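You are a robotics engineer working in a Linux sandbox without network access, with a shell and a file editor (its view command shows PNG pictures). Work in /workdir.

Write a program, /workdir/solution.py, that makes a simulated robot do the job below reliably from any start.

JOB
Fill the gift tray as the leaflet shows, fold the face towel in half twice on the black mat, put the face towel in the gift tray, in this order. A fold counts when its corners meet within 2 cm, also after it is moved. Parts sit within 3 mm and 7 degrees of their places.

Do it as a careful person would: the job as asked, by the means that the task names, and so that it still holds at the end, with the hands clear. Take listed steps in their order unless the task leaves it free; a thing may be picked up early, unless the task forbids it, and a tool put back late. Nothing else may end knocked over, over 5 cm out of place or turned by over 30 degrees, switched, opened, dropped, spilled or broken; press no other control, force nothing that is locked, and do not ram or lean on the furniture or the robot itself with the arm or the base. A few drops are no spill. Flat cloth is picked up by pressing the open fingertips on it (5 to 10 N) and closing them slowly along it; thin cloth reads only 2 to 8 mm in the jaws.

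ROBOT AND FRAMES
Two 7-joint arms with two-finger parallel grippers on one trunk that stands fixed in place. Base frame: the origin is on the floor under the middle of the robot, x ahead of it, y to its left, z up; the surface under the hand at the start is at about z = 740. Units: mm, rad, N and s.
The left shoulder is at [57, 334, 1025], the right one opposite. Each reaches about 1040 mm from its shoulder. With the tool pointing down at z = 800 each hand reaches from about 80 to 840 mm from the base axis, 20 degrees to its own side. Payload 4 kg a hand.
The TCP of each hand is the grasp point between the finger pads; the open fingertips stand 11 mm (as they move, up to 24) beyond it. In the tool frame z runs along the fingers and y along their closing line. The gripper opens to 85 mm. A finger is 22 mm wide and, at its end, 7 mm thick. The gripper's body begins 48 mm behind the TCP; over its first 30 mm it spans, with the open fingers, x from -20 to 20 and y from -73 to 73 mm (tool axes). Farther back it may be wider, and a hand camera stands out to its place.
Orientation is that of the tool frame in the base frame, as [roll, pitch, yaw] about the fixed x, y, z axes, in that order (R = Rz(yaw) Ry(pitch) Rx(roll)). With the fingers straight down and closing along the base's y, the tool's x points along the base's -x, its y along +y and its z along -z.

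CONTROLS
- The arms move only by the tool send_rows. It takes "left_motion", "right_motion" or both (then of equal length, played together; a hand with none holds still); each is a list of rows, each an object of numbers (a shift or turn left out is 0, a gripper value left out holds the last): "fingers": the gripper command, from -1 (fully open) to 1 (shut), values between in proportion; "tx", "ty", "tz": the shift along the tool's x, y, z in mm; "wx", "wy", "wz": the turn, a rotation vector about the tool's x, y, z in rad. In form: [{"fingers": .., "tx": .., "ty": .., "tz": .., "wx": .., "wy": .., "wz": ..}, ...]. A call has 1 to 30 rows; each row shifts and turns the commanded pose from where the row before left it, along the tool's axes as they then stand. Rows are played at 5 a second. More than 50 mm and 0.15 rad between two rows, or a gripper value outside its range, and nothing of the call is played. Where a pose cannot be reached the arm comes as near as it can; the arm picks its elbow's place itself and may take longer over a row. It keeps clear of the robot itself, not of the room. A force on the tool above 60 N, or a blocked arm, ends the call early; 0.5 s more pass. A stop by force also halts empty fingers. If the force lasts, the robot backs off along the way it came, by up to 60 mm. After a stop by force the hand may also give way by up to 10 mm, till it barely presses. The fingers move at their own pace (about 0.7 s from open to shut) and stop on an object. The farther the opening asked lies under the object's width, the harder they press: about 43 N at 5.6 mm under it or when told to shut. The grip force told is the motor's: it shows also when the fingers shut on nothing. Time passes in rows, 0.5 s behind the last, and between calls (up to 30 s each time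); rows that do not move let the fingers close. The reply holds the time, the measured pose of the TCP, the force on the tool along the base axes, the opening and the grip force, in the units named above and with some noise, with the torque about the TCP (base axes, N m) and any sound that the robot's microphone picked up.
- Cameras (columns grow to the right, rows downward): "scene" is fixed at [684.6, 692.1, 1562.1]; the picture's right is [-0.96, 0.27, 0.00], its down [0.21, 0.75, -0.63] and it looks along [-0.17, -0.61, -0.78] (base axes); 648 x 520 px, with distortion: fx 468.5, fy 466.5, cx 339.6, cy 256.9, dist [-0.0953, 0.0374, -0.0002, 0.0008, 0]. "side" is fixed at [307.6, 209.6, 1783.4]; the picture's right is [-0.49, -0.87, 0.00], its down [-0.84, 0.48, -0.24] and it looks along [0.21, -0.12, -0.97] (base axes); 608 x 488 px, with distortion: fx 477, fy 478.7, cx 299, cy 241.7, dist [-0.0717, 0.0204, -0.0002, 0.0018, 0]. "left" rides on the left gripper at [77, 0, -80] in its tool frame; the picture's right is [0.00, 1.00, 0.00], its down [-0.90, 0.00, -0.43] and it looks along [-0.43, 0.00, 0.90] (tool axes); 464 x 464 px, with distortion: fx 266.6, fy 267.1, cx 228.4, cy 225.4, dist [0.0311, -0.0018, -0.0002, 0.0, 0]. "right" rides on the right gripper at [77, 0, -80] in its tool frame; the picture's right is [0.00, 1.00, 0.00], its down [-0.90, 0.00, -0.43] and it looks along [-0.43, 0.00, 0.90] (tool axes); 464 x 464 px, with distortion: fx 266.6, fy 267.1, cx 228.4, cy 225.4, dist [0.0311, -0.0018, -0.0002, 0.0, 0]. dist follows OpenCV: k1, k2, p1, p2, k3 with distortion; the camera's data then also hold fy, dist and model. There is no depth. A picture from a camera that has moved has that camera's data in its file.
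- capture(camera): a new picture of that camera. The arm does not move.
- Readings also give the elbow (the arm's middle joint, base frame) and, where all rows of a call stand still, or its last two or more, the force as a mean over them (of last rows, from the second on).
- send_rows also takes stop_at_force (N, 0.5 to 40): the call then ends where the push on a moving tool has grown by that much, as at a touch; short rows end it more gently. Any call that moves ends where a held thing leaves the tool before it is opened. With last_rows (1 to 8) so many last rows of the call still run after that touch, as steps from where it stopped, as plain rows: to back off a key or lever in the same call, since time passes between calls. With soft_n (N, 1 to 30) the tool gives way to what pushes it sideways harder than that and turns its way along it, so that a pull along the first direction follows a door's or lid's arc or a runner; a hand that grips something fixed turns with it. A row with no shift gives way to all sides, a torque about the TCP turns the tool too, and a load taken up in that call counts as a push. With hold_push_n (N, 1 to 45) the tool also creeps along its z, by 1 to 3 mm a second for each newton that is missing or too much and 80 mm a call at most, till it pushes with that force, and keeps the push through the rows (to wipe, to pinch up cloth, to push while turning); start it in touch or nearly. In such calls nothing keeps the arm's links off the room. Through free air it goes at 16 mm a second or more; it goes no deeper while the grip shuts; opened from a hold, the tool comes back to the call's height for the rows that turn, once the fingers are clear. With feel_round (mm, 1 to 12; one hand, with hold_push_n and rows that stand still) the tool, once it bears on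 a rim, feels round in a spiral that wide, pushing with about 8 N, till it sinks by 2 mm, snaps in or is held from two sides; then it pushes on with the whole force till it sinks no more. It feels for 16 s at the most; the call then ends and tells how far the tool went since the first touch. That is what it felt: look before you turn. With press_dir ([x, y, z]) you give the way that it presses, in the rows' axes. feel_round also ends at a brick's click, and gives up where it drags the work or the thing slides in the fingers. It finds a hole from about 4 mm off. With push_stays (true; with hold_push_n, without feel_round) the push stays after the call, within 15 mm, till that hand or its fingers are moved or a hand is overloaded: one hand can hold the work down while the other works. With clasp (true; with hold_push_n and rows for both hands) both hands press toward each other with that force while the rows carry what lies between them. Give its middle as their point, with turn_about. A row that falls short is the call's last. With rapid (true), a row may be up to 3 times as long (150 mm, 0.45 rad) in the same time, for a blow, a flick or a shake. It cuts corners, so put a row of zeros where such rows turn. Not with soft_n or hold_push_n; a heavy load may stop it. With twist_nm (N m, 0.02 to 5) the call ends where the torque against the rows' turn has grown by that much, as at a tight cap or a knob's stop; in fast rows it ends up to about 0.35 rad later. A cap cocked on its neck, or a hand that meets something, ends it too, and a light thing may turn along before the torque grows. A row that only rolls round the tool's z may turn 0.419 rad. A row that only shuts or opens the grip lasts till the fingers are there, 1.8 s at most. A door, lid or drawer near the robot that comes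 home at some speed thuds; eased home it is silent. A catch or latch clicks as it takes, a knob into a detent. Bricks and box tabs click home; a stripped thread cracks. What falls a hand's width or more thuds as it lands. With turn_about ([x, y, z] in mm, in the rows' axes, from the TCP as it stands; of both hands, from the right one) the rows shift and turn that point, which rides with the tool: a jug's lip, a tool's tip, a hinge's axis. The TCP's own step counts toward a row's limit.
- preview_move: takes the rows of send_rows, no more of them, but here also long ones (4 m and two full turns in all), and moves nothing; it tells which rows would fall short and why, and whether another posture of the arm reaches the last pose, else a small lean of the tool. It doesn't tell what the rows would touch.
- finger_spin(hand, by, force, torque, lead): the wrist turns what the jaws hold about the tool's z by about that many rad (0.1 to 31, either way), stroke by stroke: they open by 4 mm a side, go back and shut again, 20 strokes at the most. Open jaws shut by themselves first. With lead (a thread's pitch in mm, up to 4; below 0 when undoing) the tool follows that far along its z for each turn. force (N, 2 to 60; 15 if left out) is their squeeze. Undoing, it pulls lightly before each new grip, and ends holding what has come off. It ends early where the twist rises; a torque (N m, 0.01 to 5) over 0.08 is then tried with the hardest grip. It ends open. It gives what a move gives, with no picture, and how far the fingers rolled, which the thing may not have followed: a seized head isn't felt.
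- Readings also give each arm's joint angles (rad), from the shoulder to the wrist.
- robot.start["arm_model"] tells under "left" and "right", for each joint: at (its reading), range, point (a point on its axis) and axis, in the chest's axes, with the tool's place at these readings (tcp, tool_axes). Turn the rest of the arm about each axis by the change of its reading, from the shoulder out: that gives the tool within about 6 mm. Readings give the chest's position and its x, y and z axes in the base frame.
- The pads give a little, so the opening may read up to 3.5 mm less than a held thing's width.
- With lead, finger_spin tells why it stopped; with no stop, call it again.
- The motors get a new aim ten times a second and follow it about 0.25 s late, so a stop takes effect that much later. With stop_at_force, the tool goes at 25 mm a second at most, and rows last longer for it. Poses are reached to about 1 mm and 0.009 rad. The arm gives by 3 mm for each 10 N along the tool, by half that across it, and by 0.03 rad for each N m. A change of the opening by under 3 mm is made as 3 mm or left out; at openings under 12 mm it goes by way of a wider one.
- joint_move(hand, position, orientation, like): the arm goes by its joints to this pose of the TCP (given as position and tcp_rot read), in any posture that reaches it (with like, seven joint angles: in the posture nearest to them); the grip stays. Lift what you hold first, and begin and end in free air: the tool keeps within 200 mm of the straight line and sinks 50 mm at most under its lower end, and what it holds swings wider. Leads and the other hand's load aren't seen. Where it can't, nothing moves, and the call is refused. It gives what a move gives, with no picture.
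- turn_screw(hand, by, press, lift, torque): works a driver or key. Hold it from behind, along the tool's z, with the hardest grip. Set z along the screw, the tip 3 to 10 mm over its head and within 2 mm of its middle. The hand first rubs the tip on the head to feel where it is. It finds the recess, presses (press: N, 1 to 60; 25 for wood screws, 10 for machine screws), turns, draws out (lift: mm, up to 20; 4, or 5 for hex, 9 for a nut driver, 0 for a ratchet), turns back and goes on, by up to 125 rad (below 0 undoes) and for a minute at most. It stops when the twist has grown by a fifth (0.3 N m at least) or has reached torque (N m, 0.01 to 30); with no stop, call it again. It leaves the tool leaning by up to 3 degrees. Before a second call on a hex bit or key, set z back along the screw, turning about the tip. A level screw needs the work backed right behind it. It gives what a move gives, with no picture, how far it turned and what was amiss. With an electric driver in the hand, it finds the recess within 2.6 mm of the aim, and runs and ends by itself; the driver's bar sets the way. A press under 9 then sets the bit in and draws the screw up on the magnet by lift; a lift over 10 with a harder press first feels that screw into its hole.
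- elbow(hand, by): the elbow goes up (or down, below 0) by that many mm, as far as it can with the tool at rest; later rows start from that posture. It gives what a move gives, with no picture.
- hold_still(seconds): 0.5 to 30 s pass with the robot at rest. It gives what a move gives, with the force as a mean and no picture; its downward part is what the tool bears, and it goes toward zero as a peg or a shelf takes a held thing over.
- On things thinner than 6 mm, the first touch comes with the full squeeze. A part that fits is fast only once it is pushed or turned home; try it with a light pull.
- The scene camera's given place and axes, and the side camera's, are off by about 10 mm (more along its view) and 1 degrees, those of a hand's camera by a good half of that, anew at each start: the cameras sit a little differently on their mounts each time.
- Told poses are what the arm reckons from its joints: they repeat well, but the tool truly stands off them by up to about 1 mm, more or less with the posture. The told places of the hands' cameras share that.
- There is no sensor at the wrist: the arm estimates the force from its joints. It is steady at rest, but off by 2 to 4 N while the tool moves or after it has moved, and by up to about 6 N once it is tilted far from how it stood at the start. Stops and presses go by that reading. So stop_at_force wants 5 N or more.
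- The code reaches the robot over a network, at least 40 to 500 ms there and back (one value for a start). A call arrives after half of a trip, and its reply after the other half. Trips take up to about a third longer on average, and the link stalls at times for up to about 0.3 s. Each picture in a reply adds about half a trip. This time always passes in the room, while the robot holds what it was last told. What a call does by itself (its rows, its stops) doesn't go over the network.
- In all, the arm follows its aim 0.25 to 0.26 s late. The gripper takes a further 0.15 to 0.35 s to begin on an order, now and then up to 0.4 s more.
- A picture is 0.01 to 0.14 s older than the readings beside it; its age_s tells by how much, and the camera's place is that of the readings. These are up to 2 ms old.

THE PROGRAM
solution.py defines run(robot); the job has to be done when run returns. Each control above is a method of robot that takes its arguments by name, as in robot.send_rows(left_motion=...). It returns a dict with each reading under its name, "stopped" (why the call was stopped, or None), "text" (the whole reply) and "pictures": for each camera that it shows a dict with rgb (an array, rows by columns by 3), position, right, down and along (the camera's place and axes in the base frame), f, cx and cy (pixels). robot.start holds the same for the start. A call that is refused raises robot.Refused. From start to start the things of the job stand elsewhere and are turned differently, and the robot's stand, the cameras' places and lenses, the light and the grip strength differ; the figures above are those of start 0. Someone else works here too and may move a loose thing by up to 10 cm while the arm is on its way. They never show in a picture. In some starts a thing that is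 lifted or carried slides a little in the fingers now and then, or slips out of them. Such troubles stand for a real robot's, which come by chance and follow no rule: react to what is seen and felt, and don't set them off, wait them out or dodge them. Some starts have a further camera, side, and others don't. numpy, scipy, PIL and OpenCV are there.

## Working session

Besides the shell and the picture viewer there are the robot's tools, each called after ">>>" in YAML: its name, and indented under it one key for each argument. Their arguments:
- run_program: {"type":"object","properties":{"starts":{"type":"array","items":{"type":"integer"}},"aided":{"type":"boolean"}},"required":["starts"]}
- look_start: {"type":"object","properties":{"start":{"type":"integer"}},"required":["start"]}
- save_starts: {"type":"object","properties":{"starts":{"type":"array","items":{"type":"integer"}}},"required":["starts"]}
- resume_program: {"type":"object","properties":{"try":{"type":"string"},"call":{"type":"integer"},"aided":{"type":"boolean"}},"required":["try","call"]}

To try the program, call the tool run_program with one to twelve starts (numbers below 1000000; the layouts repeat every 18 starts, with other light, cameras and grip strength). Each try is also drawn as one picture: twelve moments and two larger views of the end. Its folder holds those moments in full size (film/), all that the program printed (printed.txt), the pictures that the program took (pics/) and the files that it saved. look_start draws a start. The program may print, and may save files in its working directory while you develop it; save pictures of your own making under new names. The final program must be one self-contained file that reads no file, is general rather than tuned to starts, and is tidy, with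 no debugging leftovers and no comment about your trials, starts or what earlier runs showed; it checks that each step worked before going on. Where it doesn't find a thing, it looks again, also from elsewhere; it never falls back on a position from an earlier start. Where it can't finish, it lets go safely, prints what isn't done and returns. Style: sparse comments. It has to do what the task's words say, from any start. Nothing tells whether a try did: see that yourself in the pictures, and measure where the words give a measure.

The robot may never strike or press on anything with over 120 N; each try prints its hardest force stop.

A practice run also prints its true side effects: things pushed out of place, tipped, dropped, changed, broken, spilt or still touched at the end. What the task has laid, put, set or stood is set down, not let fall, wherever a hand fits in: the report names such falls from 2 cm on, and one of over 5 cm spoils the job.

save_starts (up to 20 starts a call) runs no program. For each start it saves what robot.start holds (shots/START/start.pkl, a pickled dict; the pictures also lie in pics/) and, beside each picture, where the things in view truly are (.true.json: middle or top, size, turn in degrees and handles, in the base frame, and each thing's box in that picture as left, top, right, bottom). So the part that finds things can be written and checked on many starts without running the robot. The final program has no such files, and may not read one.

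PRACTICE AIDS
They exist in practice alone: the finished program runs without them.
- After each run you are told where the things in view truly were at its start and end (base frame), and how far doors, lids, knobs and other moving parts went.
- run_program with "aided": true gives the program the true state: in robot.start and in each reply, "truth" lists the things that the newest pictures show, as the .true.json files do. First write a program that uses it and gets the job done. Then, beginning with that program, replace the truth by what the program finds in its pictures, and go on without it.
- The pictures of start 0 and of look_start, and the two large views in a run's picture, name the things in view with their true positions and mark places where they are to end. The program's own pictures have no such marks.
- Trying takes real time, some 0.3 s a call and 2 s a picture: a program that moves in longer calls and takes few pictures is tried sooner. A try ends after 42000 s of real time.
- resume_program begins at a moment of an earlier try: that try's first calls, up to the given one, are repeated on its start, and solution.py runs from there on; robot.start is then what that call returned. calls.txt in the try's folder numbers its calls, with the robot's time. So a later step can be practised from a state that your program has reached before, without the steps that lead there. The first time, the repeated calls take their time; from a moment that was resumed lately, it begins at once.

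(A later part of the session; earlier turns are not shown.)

```bash
cd /workdir && wc -l src/*.py && cat src/f_fill.py
```

```text
   168 src/a_head.py
   207 src/b_view.py
   281 src/c_things.py
   213 src/d_hands.py
   284 src/e_room.py
   365 src/f_fill.py
   163 src/g_cloth.py
   382 src/h_towel.py
   205 src/i_fold.py
    17 src/z_run.py
  2285 total


# ---------------------------------------------------------------- filling the tray

CARRY_Z = 845.0     # of a carried part's lowest point


@dataclass(frozen=True)
class Grip:
    side: str
    hand: np.ndarray
    width: float
    swing: float = 0.0      # the turn about the closing line that stands the part up


def hand_at(place, yaw, lean, sway=0.0):
    """A hand that leans about its closing line and sways across it."""
    return np.r_[place, yaw, lean * heading(yaw) + sway * across(heading(yaw))]


def turned(hand, by, swing=0.0):
    ahead = heading(hand[3])
    return hand_at(hand[:3], hand[3] + by, hand[4:] @ ahead + swing, hand[4:] @ across(ahead))


class Filler:
    def __init__(self, table):
        self.table, self.hands = table, table.hands
        self.held = self.spot = None
        self.failed = []    # the grips tried since a part was last taken

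    def fill(self):
        """Put in the parts that are missing, in the leaflet's order, until all are seen to sit."""
        for unsure in (False, True, True):
            for part in PARTS:
                self.put_in(part, unsure)
            self.table.check_pockets()
            if len(self.table.filled) == len(PARTS):
                return
        raise Trouble("the parts do not stay in their pockets")

    def put_in(self, part, unsure):
        patience = 24
        while part not in self.table.filled:
            if patience <= 0:
                raise Trouble(f"the {part.name} does not come to sit in its pocket")
            try:
                patience, unsure = patience - 1, self.advance(part, unsure)
            except SETBACKS as trouble:
                print(f"{part.name}: {trouble}")
                patience, unsure = patience - (8 if isinstance(trouble, Unseen) else 1), True
                self.withdraw(part)

    def withdraw(self, part):
        """Bring the hands up after a step has failed, setting down what they still hold."""
        for side in filter(self.hands.holds, SIDES):
            try:
                self.hands.lift(side)
                self.set_aside(side, part)
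            except Trouble as trouble:
                print(f"{part.name}: {trouble}")
        self.hands.let_go()

    def advance(self, part, unsure):
        """Take a part one step nearer to its pocket. True if it has to be looked over again."""
        table = self.table
        if not unsure:
            table.spot_parts(table.refresh())
        if unsure or part not in table.places:
            table.search(part)
            if table.is_seated(part):
                table.filled.append(part)
                return False
        fallen = not is_upright(table.places[part])
        if self.grip_for_pocket(part) is None:
            self.relay(part)
        if not fallen and (grip := self.grip_for_pocket(part)) is not None:
            self.insert(part, grip)
        return fallen

    # -- choosing a grip

    def cost(self, side, hand, opening, part):
        """How awkward a hand's pose is; infinite where it cannot be taken up."""
        if not (is_handy(side, hand) and NEAREST < stretch(side, hand) < REACH):
            return np.inf
        local = gripper_points(opening)
        points = to_base(hand, local)
        leeway = np.clip(5 - self.table.border_gap(points, self.table.places.get(part)).min(), 0, 22)
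        gap = min(self.table.gap(points, part, leeway).min(), (points[local[:, 2] > 40, 2] - TABLE_Z).min() - 8)
        roll = SIGN[side] * (hand[3] - azimuth(side, hand))
        if gap < 1:
            return np.inf
        again = sum(grip.side == side and norm(grip.hand[:3] - hand[:3]) < 25 and abs(grip.hand[3] - hand[3]) < 0.5
                    for grip in self.failed[-4:])
        return 120 / min(gap, 25) + 15 * leeway + 25 * norm(hand[4:]) ** 2 + 0.6 * abs(roll - 1.2) + 8 * again

    def standing_grips(self, side, part, leans, tips):
        """(cost, grip) for the ways to take a standing part with the fingertips that high up it."""
        q = self.table.places[part]
        ways = [(0, PI / 12, 2 * part.radius)]
        if part.box:
            ways = [(q[3] + PI / 2, PI, part.box[0]), (q[3], PI, part.box[1])]
        for (yaw, period, width), lean in product(ways, leans):
            for turn in wrist_yaws(side, q, yaw, period):
                hand = hand_at(to_base(q, (0, 0, tips + tip_length(width))), turn, lean)
                yield self.cost(side, hand, width + 20, part) + 15 * abs(lean), Grip(side, hand, width)

    def fallen_grips(self, side, part):
        """(cost, grip) for the ways to take a fallen part and turn it towards upright, or else only to move it."""
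        q = self.table.places[part]
        middle, hull = part.middle(q), part.hull(q)
        for wrong, twin in enumerate(part.twins(q) if part.box else [q]):
            top, tilt = turn_of(twin)[:, 2], norm(twin[4:])
            swing = tilt - PI / 2 * (tilt > 2.3)
            point = middle - top * (part.height / 2 - min(0.4 * part.height, 28)) * (tilt < 2.3)
            floor = max(self.table.floor_at(point[:2]), hull[:, 2].min())
            ways = [(swing, swing / 2 + more, 0.0) for more in np.arange(-0.25, 0.26, 0.125)]
            ways += product([0.0], np.arange(-0.75, 0.76, 0.25), [0.0] if part.box else np.arange(-0.5, 0.51, 0.25))
            on_end = norm(top[:2]) < 0.24
            ahead = angle_of(turn_of(twin)[:, 0] if on_end else top)
            yaws = wrist_yaws(side, middle, ahead, PI / 6 if on_end and not part.box else PI)
            for yaw, (swing, slant, sway) in product(yaws, ways):
                sense = np.sign(np.cos(yaw - ahead) + 1e-6)
                hand = hand_at(point, yaw, -sense * slant, sway)
                width = np.ptp(hull @ turn_of(hand)[:, 1])
                low = to_base(hand, gripper_points(width + 20 * abs(sway)))[:, 2].min()
                back = turn_of(hand)[:, 2]
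                past_axis = min(8, tip_length(width) - (floor + 2 - low) / back[2])
                hand[:3] += (tip_length(width) - past_axis) * back
                grip = Grip(side, hand, width, sense * swing)
                if past_axis + 9 * abs(top @ back) > 3 and (cost := self.cost(side, hand, width + 20, part)) < np.inf:
                    detour = 90 if swing < 0.2 else 50 * bool(wrong)
                    yield cost + cheapest(self.placings(part, grip))[0] + detour, grip

    def grip_for_pocket(self, part):
        """The right hand's grip, if it can take the part straight from above."""
        q = self.table.places[part]
        if not is_upright(q) or abs(q[2] - TABLE_Z) > 8 or stretch("right", pose(q, OVER_Z)) > REACH - 30:
            return None
        cost, grip = cheapest(option for option in self.standing_grips("right", part, [0.0], part.hold_from)
                              if not part.box or option[1].width == part.box[0])
        return grip if cost < 20 else None

    def free_spot(self, part):
        """Where to stand a part so that both hands can get at it."""
        table = self.table
        spots = Grid(table.mat[:2] + (-165, -300), table.mat[:2] + (130, 260), 12).xy.reshape(-1, 2)
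        spots = spots[(np.abs(box_gap(table.mat, MAT_SIZE, spots)) > part.radius + 8)
                      & (box_gap(table.tray, TRAY_SIZE, spots) > 0) & (np.abs(spots[:, 1]) < CROSSING - 12)]
        room = table.gap(flat(spots, TABLE_Z), part)
        far = np.max([norm(spots - shoulder(side)[:2]) for side in SIDES], 0)
        edge = np.maximum(table.mat[0] - 100 - spots[:, 0], 0)
        return spots[np.argmax(np.minimum(room, 85) - 0.03 * far - np.maximum(far - 640, 0) - 0.1 * edge)]

    def placings(self, part, grip):
        """(cost, hand's pose) for the ways to set a part down at the free spot."""
        for yaw in wrist_yaws(grip.side, self.spot, grip.hand[3], PI / 8):
            hand = turned(grip.hand, yaw - grip.hand[3], grip.swing)
            q = carried(self.table.places[part], grip.hand, hand)
            hand[:3] += (part.resting(q, self.spot, self.table.floor_at(self.spot)) - q)[:3]
            yield self.cost(grip.side, hand, grip.width + 20, part) + abs(yaw - grip.hand[3]), hand

    def placing(self, part, grip):
        """The best of these poses that the arm can go to from the grip."""
        options = sorted(self.placings(part, grip), key=lambda option: option[0])
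        for cost, hand in options:
            way = [grip.hand, at_height(grip.hand, OVER_Z - 30), at_height(hand, OVER_Z - 30), hand]
            if cost < np.inf and self.hands.can_follow(grip.side, way):
                return hand
        return options[0][1]

    # -- moving a part

    def measure(self, part, grip):
        """Look at a part from the side and then along the grip, and return the grip as it then is."""
        table, side = self.table, grip.side
        before = table.places[part]
        self.failed.append(grip)
        aside = SIGN[side] * (1.4 if SIGN[side] * (grip.hand[3] - azimuth(side, grip.hand)) < 1.4 else -1.4)
        views = table.views_round(side, part.middle(before)[:2], grip.hand[3] + np.array([aside, 0]))
        spins = np.arange(-0.3, 0.31, 0.1) if part.box and is_upright(before) else [0]
        score, q = likeliest(best_shift(views, part, before + [0, 0, 0, spin, 0, 0], 21, 3) for spin in spins)
        if is_upright(q) and abs(q[2] - TABLE_Z) < 4:
            q[2] = table.floor_at(q[:2])
        q, share = max((fit_part(views, part, start) for start in (before, best_shift(views, part, q, 3, 1)[1])),
                       key=lambda item: item[1])
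        last = min(best_shift(views[-1:], part, q, 3, 3)[0], best_shift(views, part, q, 3, 3)[0])
        log("measure", side, part.name, score, share, last, q, error(part, q))  #D
        if share < 0.3 or last < 0.12:
            raise Trouble("it is not where it was")
        table.places[part] = q
        shift = part.middle(q) - part.middle(before)
        spin = q[3] - before[3] if is_upright(q) else 0.0
        return replace(grip, hand=turned(grip.hand + np.r_[shift, 0, 0, 0], spin))

    def take(self, part, grip):
        """Close the fingers on a part. It is then noted where it is in the hand."""
        side, hands, q = grip.side, self.hands, self.table.places[part]
        fingers = to_base(grip.hand, gripper_points(grip.width + 20))[:, 2].min()
        over = raised(grip.hand, part.hull(q)[:, 2].max() + 10 - fingers)
        hands.move({side: [at_height(grip.hand, max(OVER_Z, over[2])), over]}, {side: grip.width + 20})
        if hands.move({side: grip.hand}, step=5, stop_at_force=7):
            raise Trouble("something is in the fingers' way")
        hands.settle(side, grip.hand)
        hands.grip({side: 0})
        log("   took", hands.width(side), hands.read(side, "grip_force"))  #D
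        if not (-4.5 if is_upright(q) else -10) < hands.width(side) - grip.width < 2.5:
            hands.grip({side: min(grip.width + 25, OPEN)})
            raise Trouble("the fingers did not close on it alone")
        self.held, self.failed = carried(q, hands.pose(side), np.zeros(6)), []
        if not part.box or is_upright(q):
            self.held[1] -= part.middle(self.held)[1]

    def held_pose(self, side):
        return carried(self.held, np.zeros(6), self.hands.pose(side))

    def carry(self, side, part, goal):
        """Lift the held part, take it across and bring it down to the hand's goal."""
        hands = self.hands
        height = CARRY_Z - min(part.hull(carried(self.held, np.zeros(6), q * [0, 0, 0, 1, 1, 1]))[:, 2].min()
                               for q in (hands.pose(side), goal))
        try:
            if (inwards := self.table.mat[0] - 80 - hands.pose(side)[0]) > 30:     # away from the table's edge first
                hands.travel({side: shifted(at_height(hands.pose(side), height), (inwards, 0))}, height)
            hands.travel({side: goal}, height)
            if not hands.holds(side):
                raise Slip("it slipped out of the fingers")
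        except Slip:
            self.table.places[part] = pose(hands.pose(side), TABLE_Z)
            raise

    def set_down(self, side, part, goal):
        hands, width = self.hands, self.hands.width(side)
        self.carry(side, part, raised(goal, 22))
        hands.move({side: raised(goal, -12)}, step=3.5, stop_at_force=5)
        log("   down", hands.pose(side) - goal)  #D
        q = self.held_pose(side)
        hands.grip({side: width + 20}, 2)
        hands.lift(side)
        xy = part.middle(q)[:2]
        self.table.places[part] = pose(xy, self.table.floor_at(xy), q[3]) if is_upright(q) else q

    def set_aside(self, side, part):
        self.table.places[part], self.spot = self.held_pose(side), self.free_spot(part)
        self.table.make_room(side, self.spot)
        self.set_down(side, part, self.placing(part, Grip(side, self.hands.pose(side), self.hands.width(side))))

    def draw_clear(self, part):
        """Press the shut fingertips on a fallen part, and roll or slide it to where there is more room."""
        table, hands, q = self.table, self.hands, self.table.places[part]
        middle = part.middle(q)

        def room(way):
            gap = table.gap(middle + np.outer(range(6, 60, 2), flat(way)), part).min()
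            return min(gap, 25) + 2 * way @ unit(self.spot - middle[:2])

        way = max(heading(angle_of(q[4:]) + np.arange(PI / 2, 2.4 * PI, PI / 4 if part.box else PI)), key=room)
        place, z = middle[:2] + (14 - part.radius) * way, part.hull(q)[:, 2].max()
        options = []
        for side in SIDES:
            for yaw in wrist_yaws(side, place, angle_of(way), PI):
                hand = leaned(side, pose(place, z + tip_length(0), yaw))
                hand[:2] -= tip_length(0) * hand[4:]
                options.append((self.cost(side, hand, 0, part), Grip(side, hand, 0)))
        cost, grip = cheapest(options)
        log("draw", part.name, cost, way, grip and (grip.side, grip.hand))  #D
        if cost == np.inf:
            raise Trouble("neither hand can get at it")
        side, over = grip.side, raised(self.measure(part, grip).hand, 12)
        hands.move({side: [at_height(over, OVER_Z), over]}, {side: 0})
        hands.settle(side, over)
        if hands.move({side: at_height(over, middle[2] + tip_length(0))}, step=3, stop_at_force=5):
            log("   touched", hands.pose(side) - raised(over, -12), hands.read(side, "ft_force"))  #D
            hands.move({side: shifted(hands.pose(side), 40 * way)}, step=5, stop_at_force=14)
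            log("   drawn", hands.pose(side) - raised(over, -12), hands.read(side, "ft_force"))  #D
        hands.lift(side)
        table.places[part] = shifted(q, 20 * way)

    def relay(self, part):
        """Stand a part where the right hand can take it from above."""
        self.spot = self.free_spot(part)
        if is_upright(self.table.places[part]):
            leans, low = np.arange(-0.6, 0.61, 0.1), max(20, part.height - 58)
            cost, grip = cheapest(option for side, tips in product(SIDES, (low, low + 8))
                                  for option in self.standing_grips(side, part, leans, tips))
        else:
            cost, grip = cheapest(option for side in SIDES for option in self.fallen_grips(side, part))
            if cost == np.inf or sum(tried.width > 0 for tried in self.failed[-2:]) == 2:
                return self.draw_clear(part)
        log("relay", part.name, cost, grip and (grip.side, grip.hand, grip.swing))  #D
        if cost == np.inf:
            raise Trouble("neither hand can get at it")
        self.table.make_room(grip.side, self.spot)
        grip = self.measure(part, grip)
        goal = self.placing(part, grip)
        self.take(part, grip)
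        self.set_down(grip.side, part, goal)

    def pocket_yaw(self, part):
        """The hand's yaw over a pocket: jaws across the row, and if it may be, the camera over the empty ones."""
        pocket = self.table.pocket(part)

        def cost(yaw):
            hand = pose(pocket, pocket[2] + part.hold_from + 22, yaw)
            gap = self.table.border_gap(to_base(hand, gripper_points(50))).min()
            return max(25 - gap, 0) + 5 * (np.cos(yaw - pocket[3] - PI / 2) < 0)

        return min(wrist_yaws("right", pocket, pocket[3] + PI / 2, PI), key=cost)

    def over_pocket(self, part, height):
        """The right hand's pose that holds the part's foot that high over the floor of its pocket."""
        pocket = self.table.pocket(part)
        hand = np.r_[0, 0, 0, self.pocket_yaw(part), pocket[4:]]
        hand[:3] = to_base(pocket, (0, 0, height)) - to_base(hand, self.held[:3])
        return hand

    def aim(self, part):
        """Look at the held part and the tray. False if the tray is not where the hand is."""
        view, q = self.hands.look("right"), self.held_pose("right")
        log("   held", error(part, q))  #D
        hull = part.hull(q)
        before = self.table.pocket(part)
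        seen = self.table.follow_tray([view], [np.vstack([hull, hull - (0, 0, 6)])])
        return seen and norm(self.table.pocket(part)[:2] - before[:2]) < 4

    def approach(self, part):
        """Bring the held part just over its pocket."""
        for _ in range(3):
            self.table.make_room("right", self.table.pocket(part))
            self.carry("right", part, self.over_pocket(part, CARRY_Z - self.table.pocket(part)[2]))
            if self.aim(part):
                self.hands.move({"right": self.over_pocket(part, POCKET_DEPTH + 14)}, step=25)
                return self.hands.settle("right", self.over_pocket(part, POCKET_DEPTH + 10))
            self.table.find_tray_again()
        raise Trouble("the tray does not stay in its place")

    def sink(self, part):
        """Lower the held part until it bears on something, and return its height over the pocket's floor."""
        here, home = self.hands.pose("right"), self.over_pocket(part, 0)
        self.hands.move({"right": at_height(here, home[2] - 7)}, step=3, stop_at_force=6)
        log("   in", self.hands.pose("right") - home, self.hands.read("right", "ft_force"))  #D
        return self.hands.pose("right")[2] - home[2]

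    def insert(self, part, grip):
        table, hands = self.table, self.hands
        self.take(part, self.measure(part, grip))
        for feel in (False, True):
            self.approach(part)
            height = self.sink(part)
            if feel and height > 14:
                hands.play({"right": [hands.pose("right")] * 5}, hold_push_n=8, feel_round=4)
                height = self.sink(part)
            if -5 < height <= 14:
                break
        else:
            raise Trouble("it does not go into its pocket")
        hands.grip({"right": grip.width + 14}, 2)
        hands.move({"right": at_height(hands.pose("right"), OVER_Z)}, step=25)
        table.places[part] = table.pocket(part)
        view = hands.look("right")
        table.follow_tray([view], [part.hull(table.places[part])])
        if not table.sits(part, [view]):
            raise Trouble("it does not sit in its pocket")
        table.filled.append(part)
```

```bash
cd /workdir && cat dev/x_bay.py dev/mk.sh dev/t_draw.py && cat src/a_head.py src/d_hands.py
```

```text
# practice for the recovery: lay each part in the bay and push it against a wall
_dropped = set()
_approach = Filler.approach
def approach(self, part):
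    if part in _dropped:
        return _approach(self, part)
    _dropped.add(part)
    hands, table, side = self.hands, self.table, "right"
    rng = np.random.default_rng(int(abs(hands.mount[side][0]) * 1000) % 1000 + PARTS.index(part) * 1000)
    k = rng.choice([0, 0, 0, 1, 2, 3])
    bay = np.r_[to_base(table.tray, (BAY_X, 0, -BAY_DEPTH)), table.tray[3:]]
    out = heading(bay[3] + k * PI / 2); half = BAY_SIZE[k % 2] / 2
    along = across(out) * np.sign(across(out) @ heading(azimuth(side, bay)))
    slide = rng.choice([-1, 0, 1]) * (BAY_SIZE[1 - k % 2] / 2 - part.height / 2 - 22) * (k in (0, 2))
    xy = bay[:2] + out * (half - 75) + along * slide
    yaw = min(wrist_yaws(side, xy, angle_of(along), PI), key=lambda y: heading(y) @ along)
    hand = pose(xy, 800, yaw, 0.8 * along)
    q = carried(self.held, np.zeros(6), hand)
    hand[:3] += (part.resting(q, xy, bay[2] + 3) - q)[:3]
    while table.gap(to_base(hand, gripper_points(60)), part).min() < 3 and hand[2] < 850:
        hand[2] += 3
    table.make_room(side, xy)
    self.carry(side, part, hand)
    hands.grip({side: hands.width(side) + 25}, 2)
    hands.lift(side)
    log("TESTDROP", part.name, k, slide, hands.pose(side))
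    table.places[part] = pose(xy, TABLE_Z)
    if table.examine(part, xy):
        q = table.places[part]; mid = part.middle(q)[:2]
        gap = half - (mid - bay[:2]) @ out
        if box_gap(bay, BAY_SIZE, mid) < -13 and gap < 150:
            r = np.ptp(part.hull(q)[:, :2] @ out) / 2
            thick = part.radius if not is_upright(q) or not part.box else 10
            yaw = easy_yaw(side, mid, angle_of(out))
            yaw = nearest_yaw(side, mid, yaw)
            a = pose(mid - out * (r + 20), bay[2] + 28, yaw)
            b = pose(mid + out * (gap - thick - 11 - rng.choice([0, 0, 4, 9])), bay[2] + 28, yaw)
            hands.travel({side: raised(a, 30)}, OVER_Z, {side: 12})
            if not hands.move({side: a}, step=5, stop_at_force=6):
                hands.move({side: b}, step=3, stop_at_force=8)
            hands.lift(side)
            log("TESTPUSH", hands.pose(side))
            table.places[part] = pose(b[:2] + out * (thick + 11), TABLE_Z)
    raise Slip("laid down for practice")
Filler.approach = approach
Folder.finish = lambda self: (_ for _ in ()).throw(Trouble("dev stop"))
#!/bin/bash
# mk.sh [extra files]: development build;  mk.sh final: clean build
cd /workdir
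if [ "$1" = final ]; then cat src/*.py | grep -v '#D$' > solution.py; else cat src/*.py dev/debug.py "$@" > solution.py; fi
python -m py_compile solution.py && rm -rf __pycache__
exec(open('/workdir/dev/lab.py').read())
import re
for d in sorted(glob.glob(f'/workdir/runs/{sys.argv[1]}_start*')):
    shots=[json.loads(l) for l in open(d+'/shots.jsonl')]
    out={}
    for l in open(d+'/log.txt'):
        m=re.match(r' *([\d.]+) (draw|relay) ([a-z -]+) ',l)
        if m:
            t=float(m.group(1)); T=[s for s in shots if s['t']<=t+.1][-1]['truth']; p=[p for p in PARTS if p.name==m.group(3)][0]
            loc=to_local(true_tray(T),T[p.name]['centre'])
            g=-box_gap(pose((BAY_X,0),0),BAY_SIZE,loc[:2])-p.radius
            if g>-15: out.setdefault(p.name[:4],[]).append(f"{m.group(2)[0]}{g:.0f}")
    print(d[-3:],'; '.join(k+' '+' '.join(v[:9]) for k,v in out.items()))
"""Fill the gift tray, fold the face towel twice on the mat and lay it in the tray.

Lengths are in mm and angles in rad, in the base frame unless a comment says otherwise.
"""
from contextlib import suppress
from copy import copy
from dataclasses import dataclass, replace
from itertools import permutations, product

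import cv2
import numpy as np
from scipy.ndimage import gaussian_filter1d, maximum_filter1d
from scipy.optimize import least_squares
from scipy.spatial.transform import Rotation

PI = np.pi
SIDES = ("left", "right")
SIGN = {"left": 1, "right": -1}
OTHER = {"left": "right", "right": "left"}

TABLE_Z = 740.0
MAT_Z = 742.0
MAT_SIZE = (340.0, 430.0)
HIGH_Z = 1060.0     # a hand is clear of everything on the table
OVER_Z = 915.0      # a hand is clear of everything in the work area

# Tray frame: origin in the middle of its top, x towards the pockets.
TRAY_SIZE = (305.5, 192.0)
TRAY_HEIGHT = 30.0
BAY_X, BAY_SIZE = -31.8, (230.0, 181.7)
BAY_DEPTH = 25.0
POCKET_X, POCKET_DEPTH = 117.8, 17.5


class Trouble(Exception):
    """A step that could not be done."""


class Slip(Trouble):
    """The held thing has left the fingers."""


class Unseen(Trouble):
    """A thing is not in the picture."""


SETBACKS = (Trouble, ValueError, cv2.error)     # a picture that makes no sense can also upset the sums


def insist(action, *arguments):
    for _ in range(2):
        with suppress(Trouble):
            return action(*arguments)
    return action(*arguments)


def likeliest(options):
    return max(options, key=lambda option: option[0])


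def cheapest(options):
    return min(options, key=lambda option: option[0], default=(np.inf, None))


# ---------------------------------------------------------------- geometry

def unit(v):
    v = np.asarray(v, float)
    return v / (np.linalg.norm(v, axis=-1, keepdims=True) + 1e-12)


def norm(v):
    return np.linalg.norm(v, axis=-1)


def heading(angle):
    return np.stack([np.cos(angle), np.sin(angle)], -1)


def angle_of(v):
    return np.arctan2(v[..., 1], v[..., 0])


def across(v):
    return np.stack([-v[..., 1], v[..., 0]], -1)


def wrap(angle, period=2 * PI):
    return (angle + period / 2) % period - period / 2


def pose(xy, z, yaw=0.0, tilt=(0.0, 0.0)):
    """Place, yaw about the vertical, then a tilt that swings the lower end towards `tilt`."""
    return np.array([xy[0], xy[1], z, yaw, tilt[0], tilt[1]], float)


def turn_of(q):
    return (Rotation.from_rotvec([q[5], -q[4], 0]) * Rotation.from_rotvec([0, 0, q[3]])).as_matrix()


def pose_of(place, turn, near_yaw=0.0):
    tilt = -unit(turn[:2, 2]) * np.arccos(np.clip(turn[2, 2], -1, 1))
    x_axis = Rotation.from_rotvec([-tilt[1], tilt[0], 0]).apply(turn[:, 0])
    return np.r_[place, near_yaw + wrap(angle_of(x_axis) - near_yaw), tilt]


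def to_base(q, points):
    return np.asarray(points, float) @ turn_of(q).T + q[:3]


def to_local(q, points):
    return (np.asarray(points, float) - q[:3]) @ turn_of(q)


def carried(q, hand, new_hand):
    """The pose of a held thing after the hand has moved."""
    turn = turn_of(new_hand) @ turn_of(hand).T
    return pose_of(new_hand[:3] + turn @ (q[:3] - hand[:3]), turn @ turn_of(q))


def raised(q, by):
    return q + [0, 0, by, 0, 0, 0]


def shifted(q, xy):
    return q + np.r_[xy, 0, 0, 0, 0]


def at_height(q, z):
    return raised(q, z - q[2])


def flat(xy, z=0.0):
    xy = np.asarray(xy, float)
    return np.concatenate([xy, np.broadcast_to(z, xy.shape[:-1])[..., None]], -1)


def rectangle(size, centre=(0, 0), step=6.0, inset=3.0):
    """Points along a rectangle's sides, with their outward normals."""
    points, normals = [], []
    for axis, side in product((0, 1), (1, -1)):
        half = size[1 - axis] / 2 - inset
        normal = np.eye(2)[axis] * side
        along = np.linspace(-half, half, max(3, int(2 * half / step)))
        points.append(centre + normal * size[axis] / 2 + np.outer(along, across(normal)))
        normals.append(np.tile(normal, (len(along), 1)))
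    return np.vstack(points), np.vstack(normals)


def circle(diameter, centre=(0, 0), count=28):
    normals = heading(np.arange(count) * 2 * PI / count)
    return centre + normals * diameter / 2, normals


def diameter_of(points):
    return norm(points[:, None] - points).max()


def is_apart(xy, others):
    return all(norm(xy - other) > 18 for other in others)


def box_gap(q, size, xy):
    """Distance of points outside a level rectangle; below 0 inside."""
    ahead = heading(q[3])
    offset = np.asarray(xy, float) - q[:2]
    over = np.abs(np.stack([offset @ ahead, offset @ across(ahead)], -1)) - np.divide(size, 2)
    return norm(np.maximum(over, 0)) + np.minimum(over.max(-1), 0)


# ---------------------------------------------------------------- hands

# A hand's pose has z pointing back along the tool, the jaws closing along y and the camera towards -x.
TOOL_AXES = np.diag([-1.0, 1.0, -1.0])
ROW_KEYS = ("tx", "ty", "tz", "wx", "wy", "wz")
WRIST_LENGTH, NEAREST, REACH, CROSSING = 309.5, 265.0, 724.0, 230.0
WRIST_TURN = (0.1, 5.55)
ELBOW_UP = [0.0, 0.3, 0.0, 1.4, 0.0, 1.4, 2.7]
OPEN = 85.0


def shoulder(side):
    return np.array([60.0, 330.0 * SIGN[side], 1025.0])


def azimuth(side, place):
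    return angle_of(np.asarray(place)[:2] - shoulder(side)[:2])


def stretch(side, q):
    return norm(to_base(q, (0, 0, WRIST_LENGTH)) - shoulder(side))


def is_handy(side, place):
    """Whether an arm can work at a place without crossing the other."""
    return SIGN[side] * place[1] > -CROSSING


def leaned(side, q):
    """The pose, leaned outwards or inwards as far as it takes to reach it."""
    q = np.array(q, float)
    while not NEAREST < stretch(side, q) < REACH and norm(q[4:]) < 1.1:
        q[4:] += 0.01 * heading(azimuth(side, q)) * np.sign(stretch(side, q) - REACH + 1)
    return q


def wrist_yaws(side, place, yaw, period=2 * PI):
    """The yaws equal to this one that the wrist can take up at that place."""
    low, high = WRIST_TURN
    start = azimuth(side, place)
    return start + SIGN[side] * np.arange((SIGN[side] * (yaw - start) - low) % period + low, high, period)


def nearest_yaw(side, place, yaw):
    start = azimuth(side, place)
    return start + SIGN[side] * np.clip(SIGN[side] * (yaw - start), *WRIST_TURN)


def easy_yaw(side, place, yaw):
    """The yaw equal to this one that is nearest to the middle of the wrist's range."""
    middle = azimuth(side, place) + SIGN[side] * np.mean(WRIST_TURN)
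    return middle + wrap(yaw - middle)


def tip_length(opening):
    """How far the fingertips stand beyond the TCP."""
    return np.sqrt(57.15 ** 2 - (opening / 2 - 5) ** 2) - 33.15


def gripper_points(opening):
    half, tip = opening / 2, tip_length(opening)
    slices = [(-tip, 11, half + 7), (15 - tip, 11, half + 10), (35 - tip, 12, half + 16), (30, 18, half / 2 + 44)]
    points = [(x * a, y * b, z) for z, x, outer in slices for y in (half, outer) for a in (-1, 0, 1) for b in (-1, 1)]
    points += product((-11, 11), np.linspace(-half, half, 13), [-tip])
    points += product((-22, 22), (-70, -45, -20, 0, 20, 45, 70), (48, 75))
    points += product((-100, -77, -55), (-22, 0, 22), (58, 100))
    wrist = [flat(circle(width, count=12)[0], z) for width, z in ((100, 85), (110, 130), (170, 180))]
    return np.vstack([points, *wrist])


class Hands:
    def __init__(self, robot):
        self.robot, self.readings = robot, robot.start
        self.mount = {side: np.zeros(6) for side in SIDES}
        self.gain = {}
        self.cramped = set()    # the arms that could not follow a move

    def read(self, side, name):
        return np.array(self.readings[f"{side}_{name}"], float)

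    def width(self, side):
        return float(self.read(side, "grip_width"))

    def holds(self, side):
        return self.width(side) > 1.5 and self.read(side, "grip_force") > 3

    def is_twisted(self, side):
        """Whether the shoulder has swung round towards the end of its range."""
        return abs(self.read(side, "joint angles")[0]) > 1.8

    def pose(self, side):
        place = self.read(side, "position")
        turn = Rotation.from_euler("xyz", self.read(side, "tcp_rot")).as_matrix() @ TOOL_AXES
        roll = 2.9 - self.read(side, "joint angles")[6]
        return pose_of(place, turn, azimuth(side, place) + SIGN[side] * roll)

    def rows(self, side, path, widths):
        rows = []
        for before, after in zip([self.pose(side)] + path, path):
            axes = turn_of(before) @ TOOL_AXES
            turn = Rotation.from_matrix(axes.T @ turn_of(after) @ TOOL_AXES).as_rotvec()
            rows.append(dict(zip(ROW_KEYS, np.r_[(after[:3] - before[:3]) @ axes, turn].tolist())))
        if widths is not None:
            for row, width in zip(rows, np.broadcast_to(widths, len(rows))):
                row["fingers"] = float(np.clip(1 - 2 * width / OPEN, -1, 1))
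        return rows

    def play(self, paths, widths=None, slack=15.0, **options):
        """Follow lists of poses together. True if a touch ended the move."""
        count = max(map(len, paths.values()))
        rows = {side: self.rows(side, path, (widths or {}).get(side)) for side, path in paths.items()}
        for first in range(0, count, 30):
            motions = {f"{side}_motion": rows[side][first:first + 30] for side in paths}
            try:
                self.readings = self.robot.send_rows(**motions, **options)
            except self.robot.Refused as refusal:
                raise Trouble(refusal) from None
            log_call(self, paths, min(first + 30, count) - 1, options)  #D
            stopped = self.readings["stopped"]
            if stopped and "left the tool" in stopped:
                raise Slip("it slipped out of the fingers")
            if stopped and "stop_at_force" in options:
                return True
            if stopped and "feel_round" not in options:
                raise Trouble(stopped)
            for side, path in paths.items():
                miss = norm(self.pose(side)[:3] - path[min(first + 30, count) - 1][:3])
                if miss > slack and "hold_push_n" not in options:
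                    self.cramped.add(side)
                    raise Trouble(f"the {side} hand fell short of its aim")
        return False

    def paths(self, goals, step):
        """Straight lines through each hand's poses, which the hands pass at the same times."""
        paths = {side: [self.pose(side)] for side in goals}
        stops = {side: np.reshape(goals[side], (-1, 6)) for side in goals}
        for leg in range(max(map(len, stops.values()))):
            gaps = {side: leaned(side, stops[side][:leg + 1][-1]) - paths[side][-1] for side in stops}
            count = 1 + int(np.max([(norm(gap[:3]) / step, (abs(gap[3]) + norm(gap[4:])) / 0.135)
                                    for gap in gaps.values()]))
            for side, gap in gaps.items():
                paths[side] += list(paths[side][-1] + np.outer(np.arange(1, count + 1) / count, gap))
        return {side: path[1:] + path[-1:] for side, path in paths.items()}

    def can_follow(self, side, stops):
        path = self.paths({side: stops}, 100)[side]
        rows = self.rows(side, path[::-(len(path) // 30 + 1)][::-1], None)
        try:
            log("   preview", self.robot.preview_move(**{f"{side}_motion": rows})["text"][:200])  #D
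            return "would fall short" not in self.robot.preview_move(**{f"{side}_motion": rows})["text"]
        except self.robot.Refused:
            return False

    def move(self, goals, widths=None, step=42.0, **options):
        return self.play(self.paths(goals, step), widths, **options)

    def travel(self, goals, height, widths=None, slack=15.0):
        """Go to each hand's goal, no lower than `height` on the way across."""
        for side in filter(self.is_twisted, goals):
            self.lift(side)
        here = {side: self.pose(side) for side in goals}
        legs = [{side: at_height(q, max(q[2], height)) for side, q in ends.items()} for ends in (here, goals)] + [goals]
        if all(q[2] > height - 2 for q in goals.values()):
            del legs[1]
        if all(q[2] > height - 2 for q in here.values()):
            del legs[0]
        self.move({side: [leg[side] for leg in legs] for side in goals}, widths, slack=slack)

    def settle(self, side, goal):
        for _ in range(3):
            miss = goal - self.pose(side)
            if norm(miss[:2]) < 0.4 and abs(miss[2]) < 1.5 and norm(miss[3:]) < 0.008:
                break
            self.move({side: goal - 0.35 * np.clip(miss, -1, 1) * [1, 1, 1, 0, 0, 0]}, step=15)

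    def grip(self, widths, count=1, **options):
        ramps = {side: np.linspace(self.width(side), width, count + 1)[1:] for side, width in widths.items()}
        self.play({side: [self.pose(side)] * count for side in widths}, ramps, **options)

    def let_go(self):
        """Lower what is still held until it bears on something, open the fingers and lift the hands."""
        for side in SIDES:
            if self.holds(side):
                with suppress(Trouble):
                    self.move({side: at_height(self.pose(side), TABLE_Z + 20)}, step=5, stop_at_force=6)
                with suppress(Trouble):
                    self.grip({side: self.width(side) + 25}, 2)
            self.lift(side)

    def lift(self, side):
        """Take a hand up clear of the work, and a cramped arm back into its usual posture."""
        if self.pose(side)[2] < OVER_Z - 5:
            with suppress(Trouble):
                insist(self.move, {side: at_height(self.pose(side), OVER_Z)}, None, 25)
        if self.is_twisted(side) or self.read(side, "joint angles")[5] < 0:     # or the wrist is bent the wrong way
            self.cramped.add(side)
        for x in (430, 520, 350):
            if side in self.cramped:
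                with suppress(self.robot.Refused):
                    self.readings = self.robot.joint_move(hand=side, position=[x, 280 * SIGN[side], HIGH_Z],
                                                          orientation=[PI, 0, PI], like=ELBOW_UP)
                    log("JOINT MOVE", side, x, self.read(side, "joint angles"), self.width(side), self.readings["stopped"])  #D
                    self.cramped.remove(side)

    def look(self, side):
        reply = self.robot.capture(camera=side)
        log_capture(self, side, reply)  #D
        taken = reply["pictures"][side], self.mount[side], self.width(side)
        if side not in self.gain:
            self.gain[side] = white_balance(View(*taken))
        return View(*taken, self.gain[side])
```

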